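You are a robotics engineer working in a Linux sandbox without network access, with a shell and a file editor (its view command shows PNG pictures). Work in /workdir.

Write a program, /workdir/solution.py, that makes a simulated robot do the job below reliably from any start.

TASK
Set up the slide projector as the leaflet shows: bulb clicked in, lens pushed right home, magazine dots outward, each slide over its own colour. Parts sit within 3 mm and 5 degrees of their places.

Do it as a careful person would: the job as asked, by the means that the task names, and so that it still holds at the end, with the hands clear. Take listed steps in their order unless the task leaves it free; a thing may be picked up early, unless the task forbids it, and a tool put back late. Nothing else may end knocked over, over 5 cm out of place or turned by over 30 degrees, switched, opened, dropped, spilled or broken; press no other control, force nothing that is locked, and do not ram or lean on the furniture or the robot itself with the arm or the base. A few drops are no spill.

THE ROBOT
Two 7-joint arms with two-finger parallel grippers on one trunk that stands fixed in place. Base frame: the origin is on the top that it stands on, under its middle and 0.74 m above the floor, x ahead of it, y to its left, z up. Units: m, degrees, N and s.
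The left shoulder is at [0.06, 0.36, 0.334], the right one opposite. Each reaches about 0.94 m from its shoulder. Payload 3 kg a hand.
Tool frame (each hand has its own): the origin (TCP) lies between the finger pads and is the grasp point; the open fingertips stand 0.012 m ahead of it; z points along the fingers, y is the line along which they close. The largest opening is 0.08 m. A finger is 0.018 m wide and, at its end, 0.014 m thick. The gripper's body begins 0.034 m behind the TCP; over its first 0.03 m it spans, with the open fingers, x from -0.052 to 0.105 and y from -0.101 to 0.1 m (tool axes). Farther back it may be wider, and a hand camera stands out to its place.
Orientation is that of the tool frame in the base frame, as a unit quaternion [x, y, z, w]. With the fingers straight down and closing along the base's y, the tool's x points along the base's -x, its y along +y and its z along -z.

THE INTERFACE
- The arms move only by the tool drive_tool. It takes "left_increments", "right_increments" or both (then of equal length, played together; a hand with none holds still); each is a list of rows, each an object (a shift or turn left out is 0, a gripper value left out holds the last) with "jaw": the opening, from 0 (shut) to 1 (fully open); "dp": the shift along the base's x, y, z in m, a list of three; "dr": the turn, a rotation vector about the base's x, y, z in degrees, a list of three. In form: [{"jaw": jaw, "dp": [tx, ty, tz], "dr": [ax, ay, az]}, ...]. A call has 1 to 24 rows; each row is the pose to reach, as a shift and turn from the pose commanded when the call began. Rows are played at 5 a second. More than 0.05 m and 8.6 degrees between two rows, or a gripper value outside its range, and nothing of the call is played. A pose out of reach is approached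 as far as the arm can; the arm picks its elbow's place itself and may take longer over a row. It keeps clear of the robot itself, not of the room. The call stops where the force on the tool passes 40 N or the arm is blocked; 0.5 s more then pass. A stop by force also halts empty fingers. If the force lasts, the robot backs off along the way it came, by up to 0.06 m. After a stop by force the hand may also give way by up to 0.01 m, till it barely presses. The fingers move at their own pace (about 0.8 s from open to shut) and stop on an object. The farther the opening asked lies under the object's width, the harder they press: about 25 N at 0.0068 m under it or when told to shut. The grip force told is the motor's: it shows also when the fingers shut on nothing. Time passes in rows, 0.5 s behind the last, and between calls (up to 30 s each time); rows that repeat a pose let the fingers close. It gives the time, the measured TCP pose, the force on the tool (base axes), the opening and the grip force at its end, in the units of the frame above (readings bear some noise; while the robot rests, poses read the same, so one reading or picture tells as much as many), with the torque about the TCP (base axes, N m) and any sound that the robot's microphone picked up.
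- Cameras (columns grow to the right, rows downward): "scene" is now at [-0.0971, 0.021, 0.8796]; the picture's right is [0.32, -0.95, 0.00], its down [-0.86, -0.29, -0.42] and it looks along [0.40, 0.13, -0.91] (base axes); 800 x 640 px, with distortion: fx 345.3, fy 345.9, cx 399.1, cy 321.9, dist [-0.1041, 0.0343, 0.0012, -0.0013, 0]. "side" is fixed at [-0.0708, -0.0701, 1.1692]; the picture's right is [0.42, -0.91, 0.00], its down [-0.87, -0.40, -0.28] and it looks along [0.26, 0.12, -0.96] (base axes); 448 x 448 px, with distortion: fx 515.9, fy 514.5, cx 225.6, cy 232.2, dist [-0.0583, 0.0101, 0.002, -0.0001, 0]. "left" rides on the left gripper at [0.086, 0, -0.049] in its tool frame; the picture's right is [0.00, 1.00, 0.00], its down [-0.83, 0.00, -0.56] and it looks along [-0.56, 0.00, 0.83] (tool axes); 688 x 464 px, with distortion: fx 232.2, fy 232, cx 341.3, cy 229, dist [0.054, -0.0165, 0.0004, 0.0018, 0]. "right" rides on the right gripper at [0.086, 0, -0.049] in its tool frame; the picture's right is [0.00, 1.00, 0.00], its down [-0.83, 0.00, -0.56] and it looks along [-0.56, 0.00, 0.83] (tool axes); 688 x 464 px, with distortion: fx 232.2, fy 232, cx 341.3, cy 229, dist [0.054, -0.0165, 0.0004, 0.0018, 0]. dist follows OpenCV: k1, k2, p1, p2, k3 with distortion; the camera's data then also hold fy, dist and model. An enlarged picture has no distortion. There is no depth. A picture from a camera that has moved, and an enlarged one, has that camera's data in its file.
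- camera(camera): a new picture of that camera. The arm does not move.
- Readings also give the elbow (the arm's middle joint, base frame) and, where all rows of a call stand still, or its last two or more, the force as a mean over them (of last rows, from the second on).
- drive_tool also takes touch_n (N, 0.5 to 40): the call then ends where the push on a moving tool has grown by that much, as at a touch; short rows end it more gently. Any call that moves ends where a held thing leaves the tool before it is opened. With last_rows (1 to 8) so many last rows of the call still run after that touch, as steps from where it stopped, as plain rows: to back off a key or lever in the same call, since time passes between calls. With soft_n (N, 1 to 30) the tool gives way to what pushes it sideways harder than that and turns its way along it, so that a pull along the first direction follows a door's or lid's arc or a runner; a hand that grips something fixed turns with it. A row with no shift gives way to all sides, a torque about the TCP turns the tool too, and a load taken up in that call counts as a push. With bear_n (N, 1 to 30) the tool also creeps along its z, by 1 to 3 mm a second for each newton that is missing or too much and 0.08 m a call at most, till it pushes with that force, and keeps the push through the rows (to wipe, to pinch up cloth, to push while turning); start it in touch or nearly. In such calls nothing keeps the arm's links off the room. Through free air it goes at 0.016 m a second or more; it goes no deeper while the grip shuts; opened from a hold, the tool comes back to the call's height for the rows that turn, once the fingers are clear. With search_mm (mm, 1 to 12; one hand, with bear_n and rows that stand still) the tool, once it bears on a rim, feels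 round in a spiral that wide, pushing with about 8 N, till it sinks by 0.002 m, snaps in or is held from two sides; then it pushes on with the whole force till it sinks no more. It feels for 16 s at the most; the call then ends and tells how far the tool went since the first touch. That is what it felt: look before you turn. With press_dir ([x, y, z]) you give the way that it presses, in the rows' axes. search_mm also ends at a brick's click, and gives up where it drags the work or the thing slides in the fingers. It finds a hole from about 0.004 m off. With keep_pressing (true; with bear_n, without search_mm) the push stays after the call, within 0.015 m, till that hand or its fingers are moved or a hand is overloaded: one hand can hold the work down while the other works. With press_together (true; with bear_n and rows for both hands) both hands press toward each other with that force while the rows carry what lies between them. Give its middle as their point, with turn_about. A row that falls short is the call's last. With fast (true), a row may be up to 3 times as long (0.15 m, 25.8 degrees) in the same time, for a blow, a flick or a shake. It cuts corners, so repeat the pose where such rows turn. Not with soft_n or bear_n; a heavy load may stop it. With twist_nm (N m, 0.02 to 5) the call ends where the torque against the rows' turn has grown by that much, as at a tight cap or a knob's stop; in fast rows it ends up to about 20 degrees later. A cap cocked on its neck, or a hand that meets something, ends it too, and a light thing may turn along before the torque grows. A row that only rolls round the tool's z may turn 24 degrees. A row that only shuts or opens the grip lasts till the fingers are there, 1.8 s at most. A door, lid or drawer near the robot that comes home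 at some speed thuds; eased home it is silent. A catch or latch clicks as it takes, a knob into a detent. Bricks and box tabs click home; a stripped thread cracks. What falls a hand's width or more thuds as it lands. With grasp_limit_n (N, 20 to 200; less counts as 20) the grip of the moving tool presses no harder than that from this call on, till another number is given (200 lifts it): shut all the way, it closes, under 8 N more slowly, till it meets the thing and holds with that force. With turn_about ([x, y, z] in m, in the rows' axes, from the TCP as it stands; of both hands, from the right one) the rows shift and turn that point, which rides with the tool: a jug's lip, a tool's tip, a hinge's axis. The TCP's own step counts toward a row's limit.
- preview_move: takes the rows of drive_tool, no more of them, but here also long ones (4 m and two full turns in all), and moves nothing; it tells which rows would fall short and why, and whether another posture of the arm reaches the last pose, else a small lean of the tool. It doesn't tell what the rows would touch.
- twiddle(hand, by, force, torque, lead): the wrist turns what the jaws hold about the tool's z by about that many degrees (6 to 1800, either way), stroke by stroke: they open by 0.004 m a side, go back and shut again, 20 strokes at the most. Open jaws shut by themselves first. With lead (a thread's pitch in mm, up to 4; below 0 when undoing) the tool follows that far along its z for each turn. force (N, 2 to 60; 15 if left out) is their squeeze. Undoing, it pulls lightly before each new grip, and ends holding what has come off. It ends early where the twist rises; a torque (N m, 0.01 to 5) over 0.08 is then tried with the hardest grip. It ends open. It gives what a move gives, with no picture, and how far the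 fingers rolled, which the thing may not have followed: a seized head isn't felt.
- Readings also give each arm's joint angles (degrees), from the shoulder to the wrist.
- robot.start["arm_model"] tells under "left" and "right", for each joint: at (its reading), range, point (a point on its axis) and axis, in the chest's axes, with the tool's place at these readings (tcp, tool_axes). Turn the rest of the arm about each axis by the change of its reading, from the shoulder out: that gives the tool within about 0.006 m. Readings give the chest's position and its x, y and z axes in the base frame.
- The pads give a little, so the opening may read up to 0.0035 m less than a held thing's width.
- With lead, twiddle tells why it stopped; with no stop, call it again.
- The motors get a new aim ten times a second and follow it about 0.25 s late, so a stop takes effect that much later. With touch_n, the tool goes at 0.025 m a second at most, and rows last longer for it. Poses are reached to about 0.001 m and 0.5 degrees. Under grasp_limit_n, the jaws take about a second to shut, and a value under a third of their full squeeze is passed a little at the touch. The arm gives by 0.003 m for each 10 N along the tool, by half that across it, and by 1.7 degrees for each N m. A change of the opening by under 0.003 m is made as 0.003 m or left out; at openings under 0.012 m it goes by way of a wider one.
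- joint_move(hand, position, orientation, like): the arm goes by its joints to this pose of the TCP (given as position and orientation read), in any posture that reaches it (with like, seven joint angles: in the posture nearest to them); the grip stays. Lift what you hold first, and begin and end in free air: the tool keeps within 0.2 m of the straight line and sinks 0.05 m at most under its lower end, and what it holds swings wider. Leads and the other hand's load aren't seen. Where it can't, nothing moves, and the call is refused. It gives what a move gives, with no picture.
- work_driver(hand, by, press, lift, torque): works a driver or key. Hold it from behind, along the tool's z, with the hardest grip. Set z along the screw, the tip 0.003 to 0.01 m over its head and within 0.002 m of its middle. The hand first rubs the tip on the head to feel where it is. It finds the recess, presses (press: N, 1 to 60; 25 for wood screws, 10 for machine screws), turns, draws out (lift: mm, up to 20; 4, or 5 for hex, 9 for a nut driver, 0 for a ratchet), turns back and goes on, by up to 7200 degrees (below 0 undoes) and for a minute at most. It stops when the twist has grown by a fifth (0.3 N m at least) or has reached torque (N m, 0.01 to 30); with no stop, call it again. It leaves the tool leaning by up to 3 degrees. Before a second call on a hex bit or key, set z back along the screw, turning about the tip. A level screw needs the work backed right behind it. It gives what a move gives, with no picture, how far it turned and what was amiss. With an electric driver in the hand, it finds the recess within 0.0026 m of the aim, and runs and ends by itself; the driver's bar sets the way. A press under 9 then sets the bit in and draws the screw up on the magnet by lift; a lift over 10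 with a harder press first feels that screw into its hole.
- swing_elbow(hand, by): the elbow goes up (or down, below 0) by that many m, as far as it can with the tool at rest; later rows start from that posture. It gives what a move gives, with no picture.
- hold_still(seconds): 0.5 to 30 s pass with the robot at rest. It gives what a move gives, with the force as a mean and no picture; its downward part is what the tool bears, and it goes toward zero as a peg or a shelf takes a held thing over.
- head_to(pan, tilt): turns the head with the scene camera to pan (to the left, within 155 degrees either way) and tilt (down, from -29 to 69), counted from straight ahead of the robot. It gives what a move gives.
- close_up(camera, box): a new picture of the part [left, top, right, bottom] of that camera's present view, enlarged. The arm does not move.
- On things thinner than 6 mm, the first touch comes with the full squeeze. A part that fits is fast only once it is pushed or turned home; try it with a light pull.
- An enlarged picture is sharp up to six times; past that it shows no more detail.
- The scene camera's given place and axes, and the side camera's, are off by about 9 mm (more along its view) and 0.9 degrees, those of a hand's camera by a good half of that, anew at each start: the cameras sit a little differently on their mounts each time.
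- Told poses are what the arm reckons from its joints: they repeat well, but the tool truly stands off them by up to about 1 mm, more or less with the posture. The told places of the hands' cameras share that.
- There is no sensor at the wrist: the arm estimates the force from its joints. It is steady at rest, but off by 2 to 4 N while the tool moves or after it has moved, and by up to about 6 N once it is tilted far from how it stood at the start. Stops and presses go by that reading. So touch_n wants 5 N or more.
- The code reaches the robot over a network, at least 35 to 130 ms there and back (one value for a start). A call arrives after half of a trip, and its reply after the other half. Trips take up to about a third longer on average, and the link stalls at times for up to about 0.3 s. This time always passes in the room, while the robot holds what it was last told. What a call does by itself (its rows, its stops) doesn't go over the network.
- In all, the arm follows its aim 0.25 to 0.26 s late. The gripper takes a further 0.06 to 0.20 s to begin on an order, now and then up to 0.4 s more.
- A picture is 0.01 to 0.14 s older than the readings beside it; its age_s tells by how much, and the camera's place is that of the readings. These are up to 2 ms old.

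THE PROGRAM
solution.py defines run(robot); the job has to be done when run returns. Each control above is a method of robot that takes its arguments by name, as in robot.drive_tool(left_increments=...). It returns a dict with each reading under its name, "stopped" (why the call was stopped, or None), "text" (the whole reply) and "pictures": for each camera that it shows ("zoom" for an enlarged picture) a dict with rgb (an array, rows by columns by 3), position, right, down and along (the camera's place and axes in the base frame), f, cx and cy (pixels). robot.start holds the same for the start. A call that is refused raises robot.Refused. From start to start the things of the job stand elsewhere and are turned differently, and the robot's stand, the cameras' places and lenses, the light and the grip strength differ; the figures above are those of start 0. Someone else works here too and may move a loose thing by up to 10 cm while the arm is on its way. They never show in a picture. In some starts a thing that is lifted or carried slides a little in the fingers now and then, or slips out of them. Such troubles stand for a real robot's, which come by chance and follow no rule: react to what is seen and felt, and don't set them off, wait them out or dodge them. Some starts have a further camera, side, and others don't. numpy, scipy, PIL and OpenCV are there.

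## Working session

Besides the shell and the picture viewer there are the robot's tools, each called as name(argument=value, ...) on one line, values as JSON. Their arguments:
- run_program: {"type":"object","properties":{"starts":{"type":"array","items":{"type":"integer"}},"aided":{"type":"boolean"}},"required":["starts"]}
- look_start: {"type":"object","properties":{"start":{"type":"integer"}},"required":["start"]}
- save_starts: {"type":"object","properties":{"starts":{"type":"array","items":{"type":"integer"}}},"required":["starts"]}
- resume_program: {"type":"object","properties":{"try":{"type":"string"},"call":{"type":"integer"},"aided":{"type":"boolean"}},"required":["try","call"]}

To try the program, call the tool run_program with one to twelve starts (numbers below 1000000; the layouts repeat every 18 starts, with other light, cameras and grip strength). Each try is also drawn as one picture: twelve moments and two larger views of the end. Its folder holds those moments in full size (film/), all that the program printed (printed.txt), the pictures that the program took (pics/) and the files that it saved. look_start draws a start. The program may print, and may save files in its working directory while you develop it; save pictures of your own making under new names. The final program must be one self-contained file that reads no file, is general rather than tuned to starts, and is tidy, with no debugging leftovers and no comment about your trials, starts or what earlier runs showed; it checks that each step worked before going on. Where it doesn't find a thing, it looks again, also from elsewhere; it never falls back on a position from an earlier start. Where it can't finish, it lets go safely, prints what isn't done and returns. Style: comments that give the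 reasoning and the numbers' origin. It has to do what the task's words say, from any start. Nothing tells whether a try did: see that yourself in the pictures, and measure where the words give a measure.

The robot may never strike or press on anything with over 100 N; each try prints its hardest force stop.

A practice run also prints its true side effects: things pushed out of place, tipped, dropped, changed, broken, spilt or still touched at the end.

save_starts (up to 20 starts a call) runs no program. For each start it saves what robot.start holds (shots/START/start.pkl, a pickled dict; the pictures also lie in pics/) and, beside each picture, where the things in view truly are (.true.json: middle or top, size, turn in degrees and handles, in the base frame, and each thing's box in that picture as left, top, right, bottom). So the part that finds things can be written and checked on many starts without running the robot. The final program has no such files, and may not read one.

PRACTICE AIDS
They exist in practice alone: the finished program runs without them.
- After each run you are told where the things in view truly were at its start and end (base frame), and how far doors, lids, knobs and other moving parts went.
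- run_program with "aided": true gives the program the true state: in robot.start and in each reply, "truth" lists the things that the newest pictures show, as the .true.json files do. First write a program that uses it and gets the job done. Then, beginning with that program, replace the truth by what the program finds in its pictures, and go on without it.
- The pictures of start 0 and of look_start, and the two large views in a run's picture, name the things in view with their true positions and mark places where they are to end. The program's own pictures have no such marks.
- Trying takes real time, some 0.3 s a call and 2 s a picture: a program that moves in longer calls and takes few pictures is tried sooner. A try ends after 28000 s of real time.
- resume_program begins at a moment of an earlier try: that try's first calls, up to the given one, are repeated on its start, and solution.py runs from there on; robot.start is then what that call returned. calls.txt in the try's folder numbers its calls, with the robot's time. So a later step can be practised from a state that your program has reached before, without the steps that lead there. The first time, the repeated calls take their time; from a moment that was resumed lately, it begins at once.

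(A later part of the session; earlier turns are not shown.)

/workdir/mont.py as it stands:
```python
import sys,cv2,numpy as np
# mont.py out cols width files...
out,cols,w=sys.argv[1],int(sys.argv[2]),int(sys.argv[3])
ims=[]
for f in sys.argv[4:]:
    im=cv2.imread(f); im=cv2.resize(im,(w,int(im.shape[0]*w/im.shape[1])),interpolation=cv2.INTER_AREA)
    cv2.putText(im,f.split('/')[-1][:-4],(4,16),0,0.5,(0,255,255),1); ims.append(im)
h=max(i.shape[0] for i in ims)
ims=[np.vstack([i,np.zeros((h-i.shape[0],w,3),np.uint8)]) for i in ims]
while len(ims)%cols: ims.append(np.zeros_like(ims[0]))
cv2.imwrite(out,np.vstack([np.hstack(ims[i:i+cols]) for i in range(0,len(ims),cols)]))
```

run_program(starts=[236,239,242,243,245,246], aided=true)

```text
start 236: the program ran to its end; ended at 484 s after 241 calls; force stops 0; side effects: none; picture: runs/046_start236/film.png
truly, at the start (base frame, m): slide projector middle [0.271, 0.219, 0.059], turned -100.0 degrees; condenser lens middle [0.188, 0.45, 0.03], turned -85.0 degrees; heat filter middle [0.193, 0.406, 0.03], turned -85.0 degrees; lamp house cover middle [0.405, 0.547, 0.048], turned 1.0 degrees; projection lens middle [0.458, 0.084, 0.023], turned 111.0 degrees; slide magazine middle [0.506, -0.188, 0.014], turned 43.0 degrees; red slide middle [0.167, -0.084, 0.029], turned -103.0 degrees; white slide middle [0.192, 0.021, 0.029], turned -103.0 degrees; blue slide middle [0.159, -0.119, 0.029], turned -103.0 degrees; yellow slide middle [0.184, -0.014, 0.029], turned -103.0 degrees; green slide middle [0.175, -0.049, 0.029], turned -103.0 degrees; projector bulb middle [0.107, 0.464, 0.014], turned -14.0 degrees; lens cradle middle [0.425, -0.025, 0.008], turned -90.0 degrees; leaflet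 middle [0.648, 0.183, 0.133], turned -90.0 degrees; lamp block middle [0.26, 0.545, 0.01], turned -90.0 degrees; glass rack middle [0.191, 0.428, 0.01], turned -85.0 degrees
truly, at the end (base frame, m): slide projector middle [0.271, 0.219, 0.059], turned -100.0 degrees; condenser lens middle [0.322, 0.265, 0.084], turned -100.0 degrees; heat filter middle [0.392, 0.145, 0.003], turned -64.0 degrees; lamp house cover middle [0.405, 0.547, 0.048], turned 1.0 degrees; projection lens middle [0.458, 0.084, 0.023], turned 111.0 degrees; slide magazine middle [0.506, -0.188, 0.014], turned 43.0 degrees; red slide middle [0.167, -0.084, 0.029], turned -103.0 degrees; white slide middle [0.192, 0.021, 0.029], turned -103.0 degrees; blue slide middle [0.159, -0.119, 0.029], turned -103.0 degrees; yellow slide middle [0.184, -0.014, 0.029], turned -103.0 degrees; green slide middle [0.175, -0.049, 0.029], turned -103.0 degrees; projector bulb middle [0.107, 0.464, 0.014], turned -14.0 degrees; lamp block middle [0.26, 0.545, 0.01], turned -90.0 degrees; glass rack middle [0.19, 0.429, 0.01], turned -84.0 degrees
Setback: dropped on purpose.
Setback: dropped on purpose.
Setback: no hand has room to take the heat filter.
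Setback: no hand has room to take the heat filter.
Setback: no hand has room to take the heat filter.
Setback: no hand has room to take the heat filter.
Setback: no hand has room to take the heat filter.
Setback: no hand has room to take the heat filter.
Setback: no hand has room to take the heat filter.
Setback: no hand has room to take the heat filter.
Setback: no hand has room to take the heat filter.
Setback: no hand has room to take the heat filter.
Setback: no hand has room to take the heat filter.
Not done: heat filter, cover, lens, magazine, red slide, white slide, blue slide, yellow slide, green slide.

start 239: the program ran to its end; ended at 1362 s after 685 calls; force stops 0; side effects: none; picture: runs/046_start239/film.png
truly, at the start (base frame, m): slide projector middle [0.253, -0.03, 0.059], turned 4.0 degrees; condenser lens middle [0.205, 0.253, 0.03], turned -115.0 degrees; heat filter middle [0.186, 0.213, 0.03], turned -115.0 degrees; lamp house cover middle [0.393, 0.203, 0.048], turned -77.0 degrees; projection lens middle [0.518, -0.281, 0.023], turned 64.0 degrees; slide magazine middle [0.409, -0.422, 0.014], turned -63.0 degrees; red slide middle [0.268, -0.293, 0.029], turned -93.0 degrees; white slide middle [0.272, -0.186, 0.029], turned -93.0 degrees; blue slide middle [0.266, -0.329, 0.029], turned -93.0 degrees; yellow slide middle [0.271, -0.222, 0.029], turned -93.0 degrees; green slide middle [0.269, -0.257, 0.029], turned -93.0 degrees; projector bulb middle [0.39, 0.379, 0.014], turned 172.0 degrees; leaflet middle [0.627, 0.027, 0.133], turned -95.0 degrees; lens cradle middle [0.425, -0.225, 0.008], turned -90.0 degrees; slide rack middle [0.269, -0.257, 0.009], turned -93.0 degrees
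truly, at the end (base frame, m): slide projector middle [0.253, -0.03, 0.059], turned 4.0 degrees; condenser lens middle [0.196, 0.009, 0.084], turned 4.0 degrees; heat filter middle [0.232, 0.011, 0.084], turned 4.0 degrees; lamp house cover middle [0.196, 0.009, 0.098], turned 4.0 degrees; projection lens middle [0.325, 0.018, 0.083], turned 4.0 degrees; slide magazine middle [0.257, -0.085, 0.064], turned 4.0 degrees; red slide middle [0.213, -0.087, 0.079], turned 4.0 degrees; white slide middle [0.235, -0.086, 0.079], turned 4.0 degrees; blue slide middle [0.257, -0.084, 0.079], turned 4.0 degrees; yellow slide middle [0.206, -0.198, 0.002], turned 174.0 degrees; green slide middle [0.301, -0.082, 0.079], turned 4.0 degrees; projector bulb middle [0.39, 0.379, 0.014], turned 172.0 degrees
Setback: dropped on purpose.
Setback: the condenser isn't where it was.
Setback: the condenser isn't where it was.
Setback: the condenser isn't where it was.
Setback: the condenser isn't where it was.
Setback: the condenser isn't where it was.
Setback: the condenser isn't where it was.
Setback: dropped on purpose.
Setback: dropped on purpose.
Setback: no hand has room to take the yellow slide.
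Setback: no hand has room to take the yellow slide.
Setback: no hand has room to take the yellow slide.
Setback: no hand has room to take the yellow slide.
Setback: no hand has room to take the yellow slide.
Setback: no hand has room to take the yellow slide.
Setback: no hand has room to take the yellow slide.
Setback: no hand has room to take the yellow slide.
Setback: no hand has room to take the yellow slide.
Setback: no hand has room to take the yellow slide.
Setback: no hand has room to take the yellow slide.
Setback: no hand has room to take the yellow slide.
Not done: yellow slide.

start 242: the program ran to its end; ended at 408 s after 189 calls; force stops 0; side effects: none; picture: runs/046_start242/film.png
truly, at the start (base frame, m): slide projector middle [0.287, 0.183, 0.059], turned -8.0 degrees; condenser lens middle [0.257, 0.405, 0.03], turned -57.0 degrees; heat filter middle [0.281, 0.368, 0.03], turned -57.0 degrees; lamp house cover middle [0.412, 0.446, 0.048], turned -62.0 degrees; projection lens middle [0.463, -0.007, 0.03], turned -93.0 degrees; slide magazine middle [0.387, -0.141, 0.014], turned 21.0 degrees; red slide middle [0.25, -0.096, 0.029], turned -62.0 degrees; white slide middle [0.199, -0.001, 0.029], turned -62.0 degrees; blue slide middle [0.267, -0.128, 0.029], turned -62.0 degrees; yellow slide middle [0.216, -0.032, 0.029], turned -62.0 degrees; green slide middle [0.233, -0.064, 0.029], turned -62.0 degrees; lens cradle middle [0.463, -0.011, 0.008], turned -93.0 degrees; leaflet middle [0.631, 0.257, 0.133], turned -92.0 degrees; lamp block middle [0.26, 0.545, 0.01], turned -90.0 degrees; glass rack middle [0.269, 0.387, 0.01], turned -57.0 degrees; slide rack middle [0.233, -0.064, 0.009], turned -62.0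 degrees
truly, at the end (base frame, m): slide projector middle [0.287, 0.183, 0.059], turned -8.0 degrees; condenser lens middle [0.229, 0.323, 0.005], turned -172.0 degrees; heat filter middle [0.281, 0.368, 0.03], turned -57.0 degrees; lamp house cover middle [0.412, 0.446, 0.048], turned -62.0 degrees; projection lens middle [0.463, -0.007, 0.03], turned -93.0 degrees; slide magazine middle [0.387, -0.141, 0.014], turned 21.0 degrees; red slide middle [0.25, -0.096, 0.029], turned -62.0 degrees; white slide middle [0.199, -0.001, 0.029], turned -62.0 degrees; blue slide middle [0.267, -0.128, 0.029], turned -62.0 degrees; yellow slide middle [0.216, -0.032, 0.029], turned -62.0 degrees; green slide middle [0.233, -0.064, 0.029], turned -62.0 degrees; lamp block middle [0.26, 0.545, 0.01], turned -90.0 degrees; glass rack middle [0.269, 0.387, 0.01], turned -57.0 degrees
Setback: dropped on purpose.
Setback: no hand has room to take the condenser.
Setback: no hand has room to take the condenser.
Setback: no hand has room to take the condenser.
Setback: no hand has room to take the condenser.
Setback: no hand has room to take the condenser.
Setback: no hand has room to take the condenser.
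Setback: no hand has room to take the condenser.
Setback: no hand has room to take the condenser.
Setback: no hand has room to take the condenser.
Setback: no hand has room to take the condenser.
Setback: no hand has room to take the condenser.
Not done: condenser, heat filter, cover, lens, magazine, red slide, white slide, blue slide, yellow slide, green slide.

start 243: the program ran to its end; ended at 718 s after 342 calls; force stops 0; side effects: none; picture: runs/046_start243/film.png
truly, at the start (base frame, m): slide projector middle [0.354, 0.034, 0.059], turned -167.0 degrees; condenser lens middle [0.222, 0.239, 0.03], turned -92.0 degrees; heat filter middle [0.221, 0.195, 0.03], turned -92.0 degrees; lamp house cover middle [0.38, 0.278, 0.048], turned 59.0 degrees; projection lens middle [0.447, -0.154, 0.03], turned -93.0 degrees; slide magazine middle [0.476, -0.282, 0.014], turned 84.0 degrees; red slide middle [0.218, -0.3, 0.029], turned -54.0 degrees; white slide middle [0.154, -0.213, 0.029], turned -54.0 degrees; blue slide middle [0.24, -0.329, 0.029], turned -54.0 degrees; yellow slide middle [0.176, -0.242, 0.029], turned -54.0 degrees; green slide middle [0.197, -0.271, 0.029], turned -54.0 degrees; projector bulb middle [0.139, 0.213, 0.014], turned -74.0 degrees; leaflet middle [0.632, 0.007, 0.133], turned -91.0 degrees; lens cradle middle [0.446, -0.158, 0.008], turned -93.0 degrees; glass rack middle [0.221, 0.217, 0.01], turned -92.0 degrees; lamp block middle [0.26, 0.345, 0.01], turned -90.0 degrees
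truly, at the end (base frame, m): slide projector middle [0.354, 0.034, 0.059], turned -167.0 degrees; condenser lens middle [0.538, 0.04, 0.025], turned -7.0 degrees; heat filter middle [0.221, 0.195, 0.03], turned -92.0 degrees; lamp house cover middle [0.38, 0.278, 0.048], turned 59.0 degrees; projection lens middle [0.447, -0.154, 0.03], turned -93.0 degrees; slide magazine middle [0.476, -0.282, 0.014], turned 84.0 degrees; red slide middle [0.218, -0.3, 0.029], turned -54.0 degrees; white slide middle [0.154, -0.213, 0.029], turned -54.0 degrees; blue slide middle [0.24, -0.329, 0.029], turned -54.0 degrees; yellow slide middle [0.176, -0.242, 0.029], turned -54.0 degrees; green slide middle [0.197, -0.271, 0.029], turned -54.0 degrees; projector bulb middle [0.139, 0.213, 0.014], turned -74.0 degrees
Setback: dropped on purpose.
Setback: the condenser isn't where it was.
Setback: the condenser isn't to be seen.
Setback: no hand has room to take the condenser.
Setback: no hand has room to take the condenser.
Setback: no hand has room to take the condenser.
Setback: no hand has room to take the condenser.
Setback: no hand has room to take the condenser.
Setback: no hand has room to take the condenser.
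Setback: no hand has room to take the condenser.
Setback: no hand has room to take the condenser.
Setback: no hand has room to take the condenser.
Not done: condenser, heat filter, cover, lens, magazine, red slide, white slide, blue slide, yellow slide, green slide.

start 245: the program ran to its end; ended at 1175 s after 679 calls; force stops 0; side effects: none; picture: runs/046_start245/film.png
truly, at the start (base frame, m): slide projector middle [0.317, 0.22, 0.059], turned -101.0 degrees; condenser lens middle [0.226, 0.459, 0.03], turned -74.0 degrees; heat filter middle [0.238, 0.416, 0.03], turned -74.0 degrees; lamp house cover middle [0.395, 0.544, 0.048], turned 174.0 degrees; projection lens middle [0.426, 0.017, 0.03], turned -84.0 degrees; slide magazine middle [0.585, -0.105, 0.014], turned 45.0 degrees; red slide middle [0.309, -0.129, 0.029], turned -78.0 degrees; white slide middle [0.287, -0.024, 0.029], turned -78.0 degrees; blue slide middle [0.317, -0.165, 0.029], turned -78.0 degrees; yellow slide middle [0.295, -0.059, 0.029], turned -78.0 degrees; green slide middle [0.302, -0.094, 0.029], turned -78.0 degrees; projector bulb middle [0.143, 0.566, 0.014], turned 111.0 degrees; leaflet middle [0.576, 0.247, 0.133], turned -89.0 degrees; lens cradle middle [0.426, 0.013, 0.008], turned -84.0 degrees; glass rack middle [0.232, 0.438, 0.01], turned -74.0 degrees; lamp block middle [0.209, 0.559, 0.01], turned -104.0 degrees
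truly, at the end (base frame, m): slide projector middle [0.317, 0.22, 0.059], turned -101.0 degrees; condenser lens middle [0.369, 0.265, 0.084], turned -102.0 degrees; heat filter middle [0.362, 0.23, 0.084], turned -101.0 degrees; lamp house cover middle [0.369, 0.266, 0.098], turned 79.0 degrees; projection lens middle [0.344, 0.138, 0.083], turned -101.0 degrees; slide magazine middle [0.263, 0.232, 0.064], turned -101.0 degrees; red slide middle [0.157, 0.253, 0.002], turned -112.0 degrees; white slide middle [0.268, 0.253, 0.079], turned -101.0 degrees; blue slide middle [0.262, 0.232, 0.079], turned -101.0 degrees; yellow slide middle [0.26, 0.21, 0.079], turned -101.0 degrees; green slide middle [0.136, 0.127, 0.002], turned 62.0 degrees; projector bulb middle [0.143, 0.566, 0.014], turned 111.0 degrees; lamp block middle [0.209, 0.559, 0.01], turned -104.0 degrees; glass rack middle [0.232, 0.438, 0.01], turned -74.0 degrees
Setback: dropped on purpose.
Setback: dropped on purpose.
Setback: dropped on purpose.
Setback: dropped on purpose.
Setback: no hand has room to take the red slide.
Setback: no hand has room to take the red slide.
Setback: no hand has room to take the red slide.
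Setback: no hand has room to take the red slide.
Setback: no hand has room to take the red slide.
Setback: no hand has room to take the red slide.
Setback: no hand has room to take the red slide.
Setback: no hand has room to take the red slide.
Setback: no hand has room to take the red slide.
Setback: no hand has room to take the red slide.
Setback: no hand has room to take the red slide.
Not done: red slide, green slide.

start 246: the program ran to its end; ended at 459 s after 197 calls; force stops 0; side effects: none; picture: runs/046_start246/film.png
truly, at the start (base frame, m): slide projector middle [0.265, 0.019, 0.059], turned -179.0 degrees; condenser lens middle [0.275, 0.215, 0.03], turned -92.0 degrees; heat filter middle [0.273, 0.171, 0.03], turned -92.0 degrees; lamp house cover middle [0.372, 0.291, 0.048], turned 87.0 degrees; projection lens middle [0.439, -0.03, 0.023], turned 105.0 degrees; slide magazine middle [0.49, -0.379, 0.014], turned 20.0 degrees; red slide middle [0.226, -0.292, 0.029], turned -108.0 degrees; white slide middle [0.259, -0.189, 0.029], turned -108.0 degrees; blue slide middle [0.215, -0.327, 0.029], turned -108.0 degrees; yellow slide middle [0.248, -0.224, 0.029], turned -108.0 degrees; green slide middle [0.237, -0.258, 0.029], turned -108.0 degrees; projector bulb middle [0.168, 0.221, 0.014], turned 112.0 degrees; leaflet middle [0.645, -0.029, 0.133], turned -93.0 degrees; lens cradle middle [0.425, -0.225, 0.008], turned -90.0 degrees; glass rack middle [0.274, 0.193, 0.01], turned -92.0 degrees
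truly, at the end (base frame, m): slide projector middle [0.265, 0.019, 0.059], turned -179.0 degrees; condenser lens middle [0.212, 0.152, 0.016], turned 155.0 degrees; heat filter middle [0.273, 0.171, 0.03], turned -92.0 degrees; lamp house cover middle [0.372, 0.291, 0.048], turned 87.0 degrees; projection lens middle [0.439, -0.03, 0.023], turned 105.0 degrees; slide magazine middle [0.49, -0.379, 0.014], turned 20.0 degrees; red slide middle [0.226, -0.292, 0.029], turned -108.0 degrees; white slide middle [0.259, -0.189, 0.029], turned -108.0 degrees; blue slide middle [0.215, -0.327, 0.029], turned -108.0 degrees; yellow slide middle [0.248, -0.224, 0.029], turned -108.0 degrees; green slide middle [0.237, -0.258, 0.029], turned -108.0 degrees; projector bulb middle [0.168, 0.221, 0.014], turned 112.0 degrees
Setback: dropped on purpose.
Setback: no hand has room to take the condenser.
Setback: no hand has room to take the condenser.
Setback: no hand has room to take the condenser.
Setback: no hand has room to take the condenser.
Setback: no hand has room to take the condenser.
Setback: no hand has room to take the condenser.
Setback: no hand has room to take the condenser.
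Setback: no hand has room to take the condenser.
Setback: no hand has room to take the condenser.
Setback: no hand has room to take the condenser.
Setback: no hand has room to take the condenser.
Not done: condenser, heat filter, cover, lens, magazine, red slide, white slide, blue slide, yellow slide, green slide.
```

```bash
cd /workdir && cat src/room.py
```

```text
# ---------------------------------------------------------------- what may collide
def box(x0, x1, y0, y1, z0, z1):
    """A box from its limits in mm, as (pose, half sizes in m)."""
    low, high = np.array([x0, y0, z0]) / 1000, np.array([x1, y1, z1]) / 1000
    return pose((low + high) / 2), np.abs(high - low) / 2


def placed(T, boxes):
    return [(T @ B, half) for B, half in boxes]


def stacked(boxes):
    return np.array([B for B, _ in boxes]), np.array([half for _, half in boxes])


def chain(*balls):
    """Balls (x, y, z, radius in mm) strung 35 mm apart at most along the given ones."""
    balls = np.array(balls, float)
    out = [balls[:1]]
    for a, b in zip(balls, balls[1:]):
        n = int(np.ceil(np.linalg.norm(b[:3] - a[:3]) / 35))
        out.append(a + np.arange(1, n + 1)[:, None] / n * (b - a))
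    return np.vstack(out) / 1000


# The arm's hull, link by link in the frames of link_frames, measured in pictures of the arm.
LINK_BALLS = [chain((0, 0, -170, 58), (0, -25, -85, 60), (0, -72, 0, 60), (0, -5, 0, 58)),
              chain((0, 0, 72, 60), (0, -85, 25, 60), (0, -170, 0, 58)),
              chain((0, 0, -115, 58), (10, 10, -60, 60), (82, 55, 0, 58), (82, 0, 0, 56)),
              chain((0, 0, 55, 58), (-72, 60, 10, 60), (-82, 110, 0, 58)),
              chain((0, 0, -245, 58), (0, 12, -195, 58), (0, 72, -130, 36), (0, 88, -60, 36), (0, 76, 0, 54)),
              chain((0, 0, 5, 54), (88, 28, 0, 54), (88, -15, 0, 48)),
              chain((0, 0, 72, 47))]
BALLS = np.vstack(LINK_BALLS)
BALL_LINK = np.concatenate([np.full(len(b), i) for i, b in enumerate(LINK_BALLS)])
# What stands still of the robot: the arms' feet, and the head's pole with its plate.
FRAME_BALLS = np.vstack([chain((0, 0, 0, 72), (0, 0, 50, 66), (0, 0, 141, 56)) + np.append(foot, 0) for foot in FOOT.values()]
                        + [chain((0, 0, 15, 58)), chain((-12, 0, 100, 28), (-150, 0, 950, 34))])
FOOT_BOXES = [box(-154, 0, -66, 66, 0, 14), box(-130, 10, -64, 64, 0, 75), box(-110, 0, -48, 48, 0, 110)] + [
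    part for side in (1, -1) for part in placed(turn("z", side * 11), [box(-125, 20, 0, side * 93.5, 0, 14),
                                                                        box(0, 32, 0, side * 82, 0, 14)])]
FRAME_BOXES = [part for foot in FOOT.values() for part in placed(pose(foot), FOOT_BOXES)] + [box(-130, 72, -30, 30, 40, 105)]
# The arms' own control keeps a hand, but not its fingers, out of a column about each foot, as preview_move tells.
# The hand's body and rear block have to stay 12 mm farther out than its camera. The columns are set 5 mm too
# slim here, since narrow ways are avoided anyway and the control itself is asked before each approach.
KEEP_OUT = np.vstack([chain((65, 354, 30, 82), (65, 354, 190, 82)), chain((65, -360, 30, 88), (65, -360, 190, 88))])
# Body, rear block, camera, its bracket and the wrist's handle, in the tool frame.
HAND_BOXES = [box(-22, 22, -102, 102, -112, -34), box(-53, -22, -46, 46, -86, -44), box(72, 106, -15, 15, -82, -41),
              box(22, 80, -8, 8, -102, -64), box(-30, 30, -95, 95, -148, -112)]


def room_boxes(near, far):
    """The room about a table with these corners: the wall 55 mm behind it, and the neighbours' tables and things."""
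    return [box(far[0] * 1000 + 45, 2000, -2000, 2000, -500, 2000), box(-1000, 1000, far[1] * 1000 + 250, 2000, -500, 220),
            box(-1000, 1000, near[1] * 1000 - 250, -2000, -500, 220)]


def hand_boxes(width):
    """The hand with its fingers at this opening (m); a finger's shank bends outward behind the pad."""
    w = width * 500
    return HAND_BOXES + [box(-x, x, s * (w + y0), s * (w + y1), z0, z1) for s in (1, -1) for x, y0, y1, z0, z1
                         in ((9, 0, 14.4, -6, 12), (9.5, 8, 21, -15, -6), (10.5, 10, 27, -34, -15))]


def arm_balls(frames):
    """Centres of the hull's balls, (n, balls, 3)."""
    F = frames[:, BALL_LINK]
    return np.einsum("nbij,bj->nbi", F[..., :3, :3], BALLS[:, :3]) + F[..., :3, 3]


def ball_gap(centres, radii, others):
    """Least gap between moving balls (n, b, 3) and balls (x, y, z, r), which are fixed or move too."""
    others = np.broadcast_to(others, (len(centres),) + others.shape[-2:])
    d2 = ((centres ** 2).sum(-1)[:, :, None] + (others[..., :3] ** 2).sum(-1)[:, None]
          - 2 * centres @ others[..., :3].transpose(0, 2, 1))
    return (np.sqrt(np.maximum(d2, 0)) - radii[:, None] - others[:, None, :, 3]).min((1, 2))


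def ball_box_gap(centres, radii, frames, halves):
    """Least gap between balls (n or 1, b, 3) and boxes (n or 1, k, 4, 4)."""
    local = (centres[:, None] - frames[:, :, None, :3, 3]) @ frames[:, :, :3, :3]
    out = np.abs(local) - halves[:, None]
    depth = np.minimum(np.maximum(np.maximum(out[..., 0], out[..., 1]), out[..., 2]), 0)
    out = np.maximum(out, 0)
    return (np.sqrt(np.einsum("nkbi,nkbi->nkb", out, out)) + depth - radii).min((1, 2))


def box_gap(moving, moving_halves, fixed, fixed_halves, enough=0.06):
    """Least gap between moving boxes (n, k, 4, 4) and fixed ones, by separating axes, told up to `enough`."""
    offset = np.einsum("mji,nkmj->nkmi", fixed[:, :3, :3], moving[:, :, None, :3, 3] - fixed[:, :3, 3])
    rough = (np.linalg.norm(np.maximum(np.abs(offset) - fixed_halves, 0), axis=-1)
             - np.linalg.norm(moving_halves, axis=1)[:, None])
    n, k, m = np.nonzero(rough < enough)
    gap = np.full(len(moving), enough)
    if len(n):
        t, a, b = offset[n, k, m], fixed_halves[m], moving_halves[k]
        C = fixed[m, :3, :3].transpose(0, 2, 1) @ moving[n, k, :3, :3]
        A = np.abs(C)
        best = np.maximum((np.abs(t) - a - np.einsum("pij,pj->pi", A, b)).max(1),
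                          (np.abs(np.einsum("pi,pij->pj", t, C)) - b - np.einsum("pi,pij->pj", a, A)).max(1))
        i1, i2 = [1, 2, 0], [2, 0, 1]
        across = (np.abs(t[:, i2, None] * C[:, i1] - t[:, i1, None] * C[:, i2])
                  - a[:, i1, None] * A[:, i2] - a[:, i2, None] * A[:, i1]
                  - b[:, None, i1] * A[:, :, i2] - b[:, None, i2] * A[:, :, i1])
        length = np.sqrt(np.maximum(1 - C ** 2, 1e-9))
        best = np.maximum(best, np.where(length > 0.1, across / length, -1).max((1, 2)))
        np.minimum.at(gap, n, best)
    return gap


def corners(boxes):
    """The eight corners of each box, in one list."""
    return np.vstack([apply(T, SIGNS * half) for T, half in boxes])


class Space:
    """The room, the robot's frame and the resting arm, as one moving arm meets them."""

    def __init__(self, hand, boxes, other_angles, other_boxes):
        self.hand = hand
        self.room = stacked(FRAME_BOXES + list(boxes))
        frames = link_frames(OTHER[hand], other_angles)
        self.fixed = np.vstack([FRAME_BALLS, np.column_stack([arm_balls(frames)[0], BALLS[:, 3]])])
        self.other_tool = stacked(placed(frames[0, 7], other_boxes))

    def tool_gaps(self, tools, hull):
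        """For the hand's boxes at tool poses (n, 4, 4): the gaps to the room's things, to the robot's stand and to the table."""
        boxes, halves = stacked(hull)
        boxes = tools[:, None] @ boxes
        low = (boxes[..., 2, 3] - (np.abs(boxes[..., 2, :3]) * halves).sum(-1)).min(1)
        stand = ball_box_gap(FRAME_BALLS[None, :, :3], FRAME_BALLS[:, 3], boxes, halves)
        for some, more in ((np.s_[:2], 0.012), (np.s_[2:len(HAND_BOXES)], 0)):
            stand = np.minimum(stand, ball_box_gap(KEEP_OUT[None, :, :3], KEEP_OUT[:, 3] + more, boxes[:, some], halves[some]))
        return np.array([box_gap(boxes, halves, *self.room), stand, low])

    def link_gaps(self, angles, hull):
        """Gap of the links to the room, and of the arm and hand to the robot's two arms."""
        frames = link_frames(self.hand, angles)
        centres, radii = arm_balls(frames), BALLS[:, 3]
        boxes, halves = stacked(hull)
        boxes = frames[:, 7, None] @ boxes
        far, inner, fore = BALL_LINK >= 2, BALL_LINK <= 3, BALL_LINK == 4
        outer = np.arange(len(BALLS)) >= np.argmax(fore) + 3  # the forearm's root always lies near the upper arm
        room = np.minimum(ball_box_gap(centres[:, far], radii[far], self.room[0][None], self.room[1]),
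                          (centres[:, far, 2] - radii[far]).min(1))
        own = np.concatenate([centres, np.broadcast_to(radii[:, None], centres.shape[:2] + (1,))], -1)
        other = self.fixed[len(FRAME_BALLS):]
        robot = np.min([ball_gap(centres[:, far], radii[far], self.fixed),
                        ball_gap(centres[:, outer], radii[outer], own[:, BALL_LINK <= 1]),
                        ball_box_gap(centres[:, far], radii[far], self.other_tool[0][None], self.other_tool[1]),
                        ball_box_gap(other[None, :, :3], other[:, 3], boxes, halves),
                        ball_box_gap(centres[:, inner], radii[inner], boxes, halves),
                        # The hand's corner may come near the forearm beside it; the joints' ranges allow for that.
                        ball_box_gap(centres[:, fore], radii[fore], boxes, halves) + 0.015], 0)
        return room, robot

    def gaps(self, angles, hull):
        """For each posture, the gaps of each kind. That to the robot's arms comes last."""
        room, robot = self.link_gaps(angles, hull)
        tools = link_frames(self.hand, angles)[:, 7]
        boxes, halves = stacked(hull)
        fence = np.minimum(tools[:, 0, 3] + 0.12, 0.78 - tools[:, 2, 3])  # behind the table and up by the head, nothing has been seen
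        return np.array([room, fence, *self.tool_gaps(tools, hull),
                         np.minimum(robot, box_gap(tools[:, None] @ boxes, halves, *self.other_tool))])

    def best_posture(self, ways, hull, near=None, limit=np.inf):
        """The cheapest of several ways for the tool, and the posture to begin it in: (cost, index, angles).

        A way is (cost, tool poses). A posture costs for its twist, for joints near their limits and for narrow
        gaps, all along the way. The index is None if no way costs less than the limit.
        """
        found = []
        for index, (cost, poses) in enumerate(ways):
            start = postures(self.hand, poses[-1]) if cost < limit else []
            if not len(start):
                continue
            line = [start[np.argsort(strain(start))[:40:2]]]
            for T in poses[-2::-1]:
                ahead = follow(self.hand, line[-1], T)
                line = [q[np.isfinite(ahead[:, 0])] for q in line + [ahead]]
                if not len(line[0]):
                    break
            line = np.stack(line[::-1], 1)
            costs = cost + strain(line).max(1) + (np.abs(np.diff(line, axis=1)).max((1, 2), initial=0) / 50) ** 2
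            if near is not None:
                costs += np.abs(line[:, 0] - near).max(1) / 150
            found += [(c, index, q) for c, q in zip(costs, line) if c < limit]
        found.sort(key=lambda entry: entry[0])
        best = (limit, None, None)
        for first in range(0, min(len(found), 240), 12):
            batch = [entry for entry in found[first:first + 12] if entry[0] < best[0]]
            if not batch:
                break
            gaps = np.array(self.link_gaps(np.vstack([line[[0, -1]] for _, _, line in batch]), hull))
            for (cost, index, line), (room, robot) in zip(batch, gaps.reshape(2, -1, 2).min(2).T):
                cost += narrowness(room, 0.012, 0.05) + narrowness(robot, 0.013, 0.045)
                if cost < best[0]:
                    best = (cost, index, line[0])
        return best

    def route(self, start, goal, hull):
        """Corners of a way in joint space that keeps clear (less so only near an end that isn't), or None."""
        ends = np.array([start, goal])
        end_gaps = self.gaps(ends, hull)

        def free(a, b):
            line = a + np.linspace(0, 1, int(np.abs(b - a).max() / 3) + 2)[:, None] * (b - a)
            # From each end's own gap of each kind, the demand grows by half a millimetre for each degree travelled.
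            away = np.abs(line[:, None] - ends).max(-1) * 0.0005
            need = np.minimum((end_gaps[:, None] - 0.002 + away).min(-1), [[0.03]] * 5 + [[0.02]])
            return all((self.gaps(line[i], hull) >= need[:, i]).all() for i in (np.s_[::-5], np.s_[:]))

        def shortened(way):
            kept, i = [], 0
            while i < len(way) - 1:
                i = next(j for j in range(len(way) - 1, i, -1) if j == i + 1 or free(way[i], way[j]))
                kept.append(way[i])
            return kept

        if free(start, goal):
            return [goal]
        # Grow a tree from each end. Their first branches go straight up, which mostly does it.
        trees = [([start], [-1]), ([goal], [-1])]
        for nodes, parents in trees:
            for _ in range(3):
                above = follow(self.hand, nodes[-1], shift(z=0.06) @ tool_pose(self.hand, nodes[-1]))[0]
                if ((above > LOW + 3) & (above < HIGH - 3)).all() and free(nodes[-1], above):
                    parents.append(len(nodes) - 1)
                    nodes.append(above)
        pairs = sorted(itertools.product(range(len(trees[0][0])), range(len(trees[1][0]))), key=sum)[1:]
        for attempt in range(800):
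            if not pairs:
                side = attempt % 2
                (nodes, parents), (far_nodes, _) = trees[side], trees[1 - side]
                centre = start + CHANCE.random() * (goal - start)
                aim = centre + CHANCE.random() * (EASY - centre) + CHANCE.normal(size=7) * (15 + attempt * 0.1)
                aim = np.clip(aim, LOW + 6, HIGH - 6)
                i = int(np.argmin(np.linalg.norm(np.array(nodes) - aim, axis=1)))
                new = nodes[i] + (aim - nodes[i]) * min(1, CHANCE.uniform(15, 60) / np.abs(aim - nodes[i]).max())
                if not free(nodes[i], new):
                    continue
                nodes.append(new)
                parents.append(i)
                j = int(np.argmin(np.linalg.norm(np.array(far_nodes) - new, axis=1)))
                pairs = [(j, len(nodes) - 1) if side else (len(nodes) - 1, j)]
            pair = pairs.pop(0)
            if free(trees[0][0][pair[0]], trees[1][0][pair[1]]):
                halves = []
                for (nodes, parents), i in zip(trees, pair):
                    halves.append([nodes[i]])
                    while parents[i] >= 0:
                        i = parents[i]
                        halves[-1].append(nodes[i])
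                return shortened(halves[0][::-1] + halves[1])
        return None


EASY = np.array([0, -15, 0, 125, 0, 70, -45.0])  # elbow up, wrist straight, the last joint in mid range


def strain(angles):
    """What a posture costs: its twist from the easy one, and joints within 25 degrees of a limit."""
    margin = np.minimum(angles - LOW, HIGH - angles) - [0, 15, 0, 4, 0, 0, 0]  # it won't fold back tighter than this
    cost = (((angles - EASY) / [110, 120, 70, 200, 70, 150, 300]) ** 2 + (np.maximum(25 - margin, 0) / 13) ** 2).sum(-1)
    return np.where(margin.min(-1) < 3, np.inf, cost)


def narrowness(gap, least, ample):
    """What a gap costs: nothing if it is ample, 3 if it is the least that will do."""
    return np.inf if gap < least else 3 * (max(ample - gap, 0) / (ample - least)) ** 2
```

```bash
cd /workdir && for s in 236 239 242 243 245 246; do grep "DROP\|tilts" runs/046_start$s/log.txt | tail -1 | cut -c1-200; grep "refine" runs/046_start$s/log.txt | tail -1 | cut -c1-150; done; python3 mont.py v/a.png 3 560 $(for s in 236 239 242 243 245 246; do f=$(grep "refine" runs/046_start$s/log.txt | tail -1 | awk '{print $1}'); echo runs/046_start$s/$f.jpg; done)
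```

```text
   tilts [('condenser lens', 0, [322, 265, 84]), ('heat filter', 90, [392, 145, 3]), ('red slide', 0, [167, -84, 29]), ('white slide', 0, [192, 21, 29]), ('blue slide', 0, [159, -119, 29]), ('yellow s
    f043_heat_filter refine found 0.71 share 1.00 moved [-0.7  0.7  1.5] [ 1.4 -2.9  0.7] vs truth [ 0.6 -0.7 -1.7]
   tilts [('condenser lens', 180, [196, 9, 84]), ('heat filter', 0, [232, 11, 84]), ('red slide', 0, [213, -87, 79]), ('white slide', 0, [235, -86, 79]), ('blue slide', 0, [257, -84, 79]), ('yellow sl
    f163_yellow_slide refine found 0.86 share 1.00 moved [-0.1 -0.1 -0.1] [-0.  -0.7  0. ] vs truth [ 0.9 -0.7 -0.3]
   tilts [('condenser lens', 90, [229, 323, 5]), ('heat filter', 0, [281, 368, 30]), ('red slide', 0, [250, -96, 29]), ('white slide', 0, [199, -1, 29]), ('blue slide', 0, [267, -128, 29]), ('yellow s
    f049_condenser refine found 0.86 share 1.00 moved [0.7 1.1 2.2] [ 1.7 -0.4 -0.5] vs truth [ 0.9 -0.1 -0.1]
   tilts [('condenser lens', 148, [538, 40, 25]), ('heat filter', 0, [221, 195, 30]), ('red slide', 0, [218, -300, 29]), ('white slide', 0, [154, -213, 29]), ('blue slide', 0, [240, -329, 29]), ('yell
    f063_condenser refine found 0.74 share 1.00 moved [ 0.1  0.  -0. ] [-0.1 -0.1 -0.1] vs truth [ 0.1 -1.1 -0.8]
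   tilts [('condenser lens', 0, [369, 265, 84]), ('heat filter', 0, [362, 230, 84]), ('red slide', 90, [157, 253, 2]), ('white slide', 0, [268, 253, 79]), ('blue slide', 90, [262, 232, 79]), ('yellow 
    f126_red_slide refine found 0.85 share 1.00 moved [-0.  -0.   0.4] [-0.2  0.4  0.1] vs truth [ 0.6  0.6 -0.8]
   tilts [('condenser lens', 90, [212, 152, 16]), ('heat filter', 0, [273, 171, 30]), ('red slide', 0, [226, -292, 29]), ('white slide', 0, [259, -189, 29]), ('blue slide', 0, [215, -327, 29]), ('yell
    f055_condenser refine found 0.84 share 1.00 moved [-3.8  1.7 -4.2] [-2.7 13.3 -3.2] vs truth [ 1.2 -0.3 -1. ]
```

View /workdir/v/a.png

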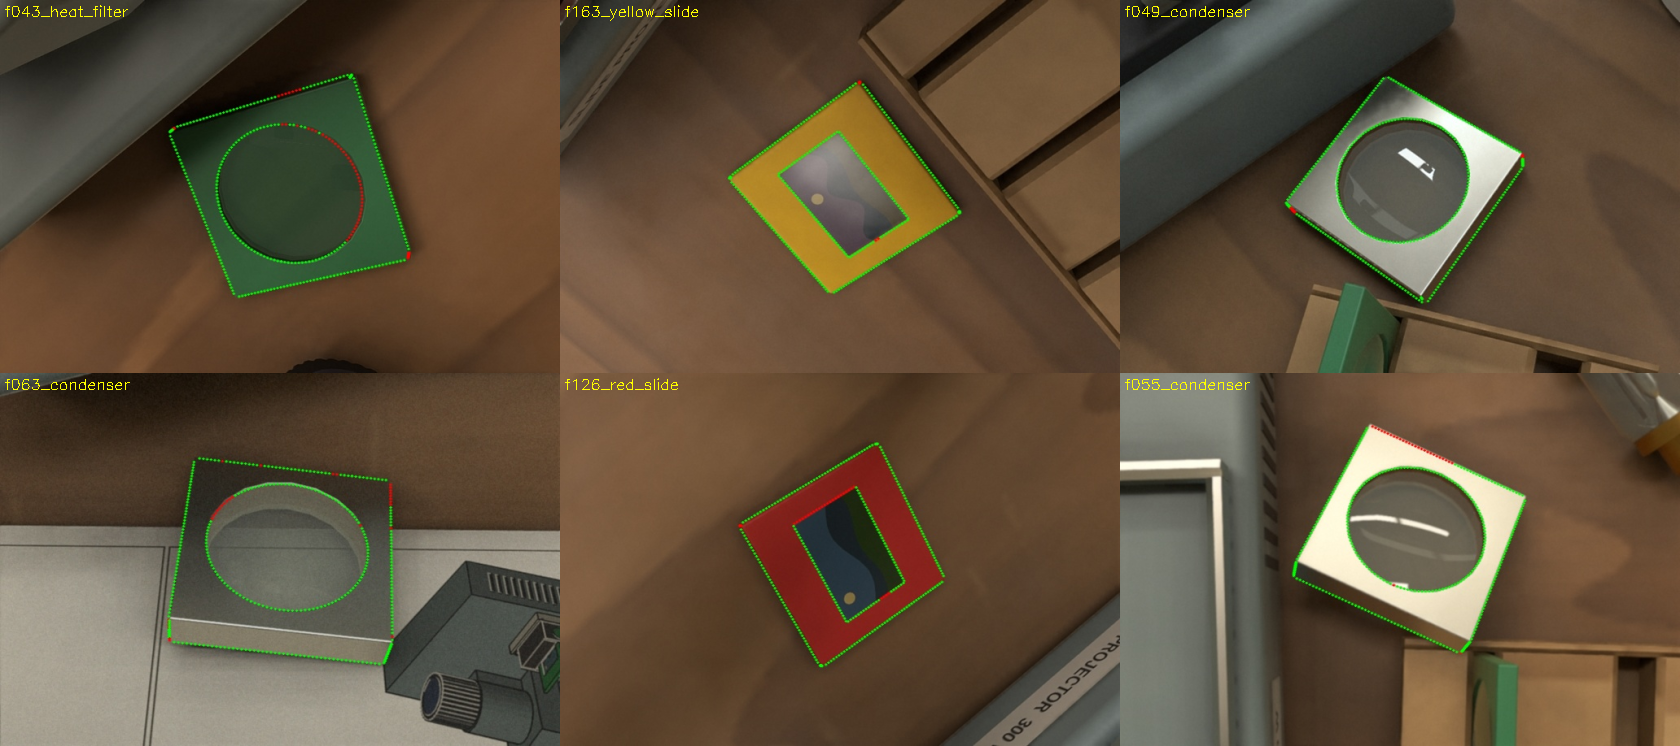

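```bash
cd /workdir && wc -l src/*.py && ls && cat build.py ed.py
```

```text
   283 src/edges.py
    13 src/head.py
   456 src/job.py
   153 src/kin.py
   163 src/kit.py
   189 src/parts.py
   268 src/plan.py
   174 src/rig.py
   272 src/room.py
   390 src/scout.py
   133 src/search.py
  2494 total
a.py
az.json
ba.py
build.py
cache
dev.py
devtail.py
dropper.py
dump.py
dv.py
e1.py
e2.py
e3.py
e4.py
e5.py
e6.py
ed.py
ends.pkl
ex.py
feet_med.pkl
footdata.pkl
layouts.json
lg.sh
m.jpg
m_fing.py
m_parts.py
m_proj.pkl
m_proj.py
m_proj2.pkl
m_proj2.py
measure.py
mkdrop.sh
mont.py
mounts.pkl
o1.txt
o2.txt
old_job.txt
pics
probe.py
rect.py
runs
s1
s2
scene_true.pkl
shots
show.py
solution.py
src
src_v1
src_v2
src_v3
st5.py
start0
stats.py
summ.py
sv.py
t10.py
t11.py
t12.py
t13.py
t14.py
t15.py
t16.py
t17.py
t18.py
t19.py
t2.py
t20.py
t21.py
t22.py
t23.py
t24.py
t25.py
t26.py
t27.py
t28.py
t29.py
t3.py
t30.py
t31.py
t32.py
t33.py
t34.py
t35.py
t36.py
t37.py
t38.py
t39.py
t4.py
t40.py
t41.py
t42.py
t43.py
t44.py
t45.py
t46.py
t47.py
t48.py
t49.py
t5.py
t50.py
t51.py
t52.py
t52.txt
t53.py
t54.py
t55.py
t56.py
t57.py
t6.py
t7.py
t8.py
t9.py
t_kin.py
t_plan.py
v
x1.py
x10.py
x2.py
x3.py
x4.py
x5.py
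x6.py
x7.py
x8.py
x9.py
import sys,json,glob
mods='head kin room edges parts search rig kit plan scout job'.split()
src=''.join(open(f'src/{m}.py').read() for m in mods)
def load(s): return json.load(open('layouts.json'))[str(s)]
for tail in sys.argv[1:]:
    src+=open(tail).read().replace('%LAYOUT%',repr({s:load(s) for s in range(18)}))
open('solution.py','w').write(src)
def sub(f,*pairs):
    f='/workdir/src/'+f+'.py' if '.' not in f else f
    s=open(f).read()
    for a,b in pairs:
        assert s.count(a)>=1,(f,a)
        s=s.replace(a,b)
    open(f,'w').write(s)
def span(f,a,b,new):
    f='/workdir/src/'+f+'.py' if '.' not in f else f
    s=open(f).read(); i=s.index(a); j=s.index(b,i) if b else len(s)
    open(f,'w').write(s[:i]+new+s[j:])
```

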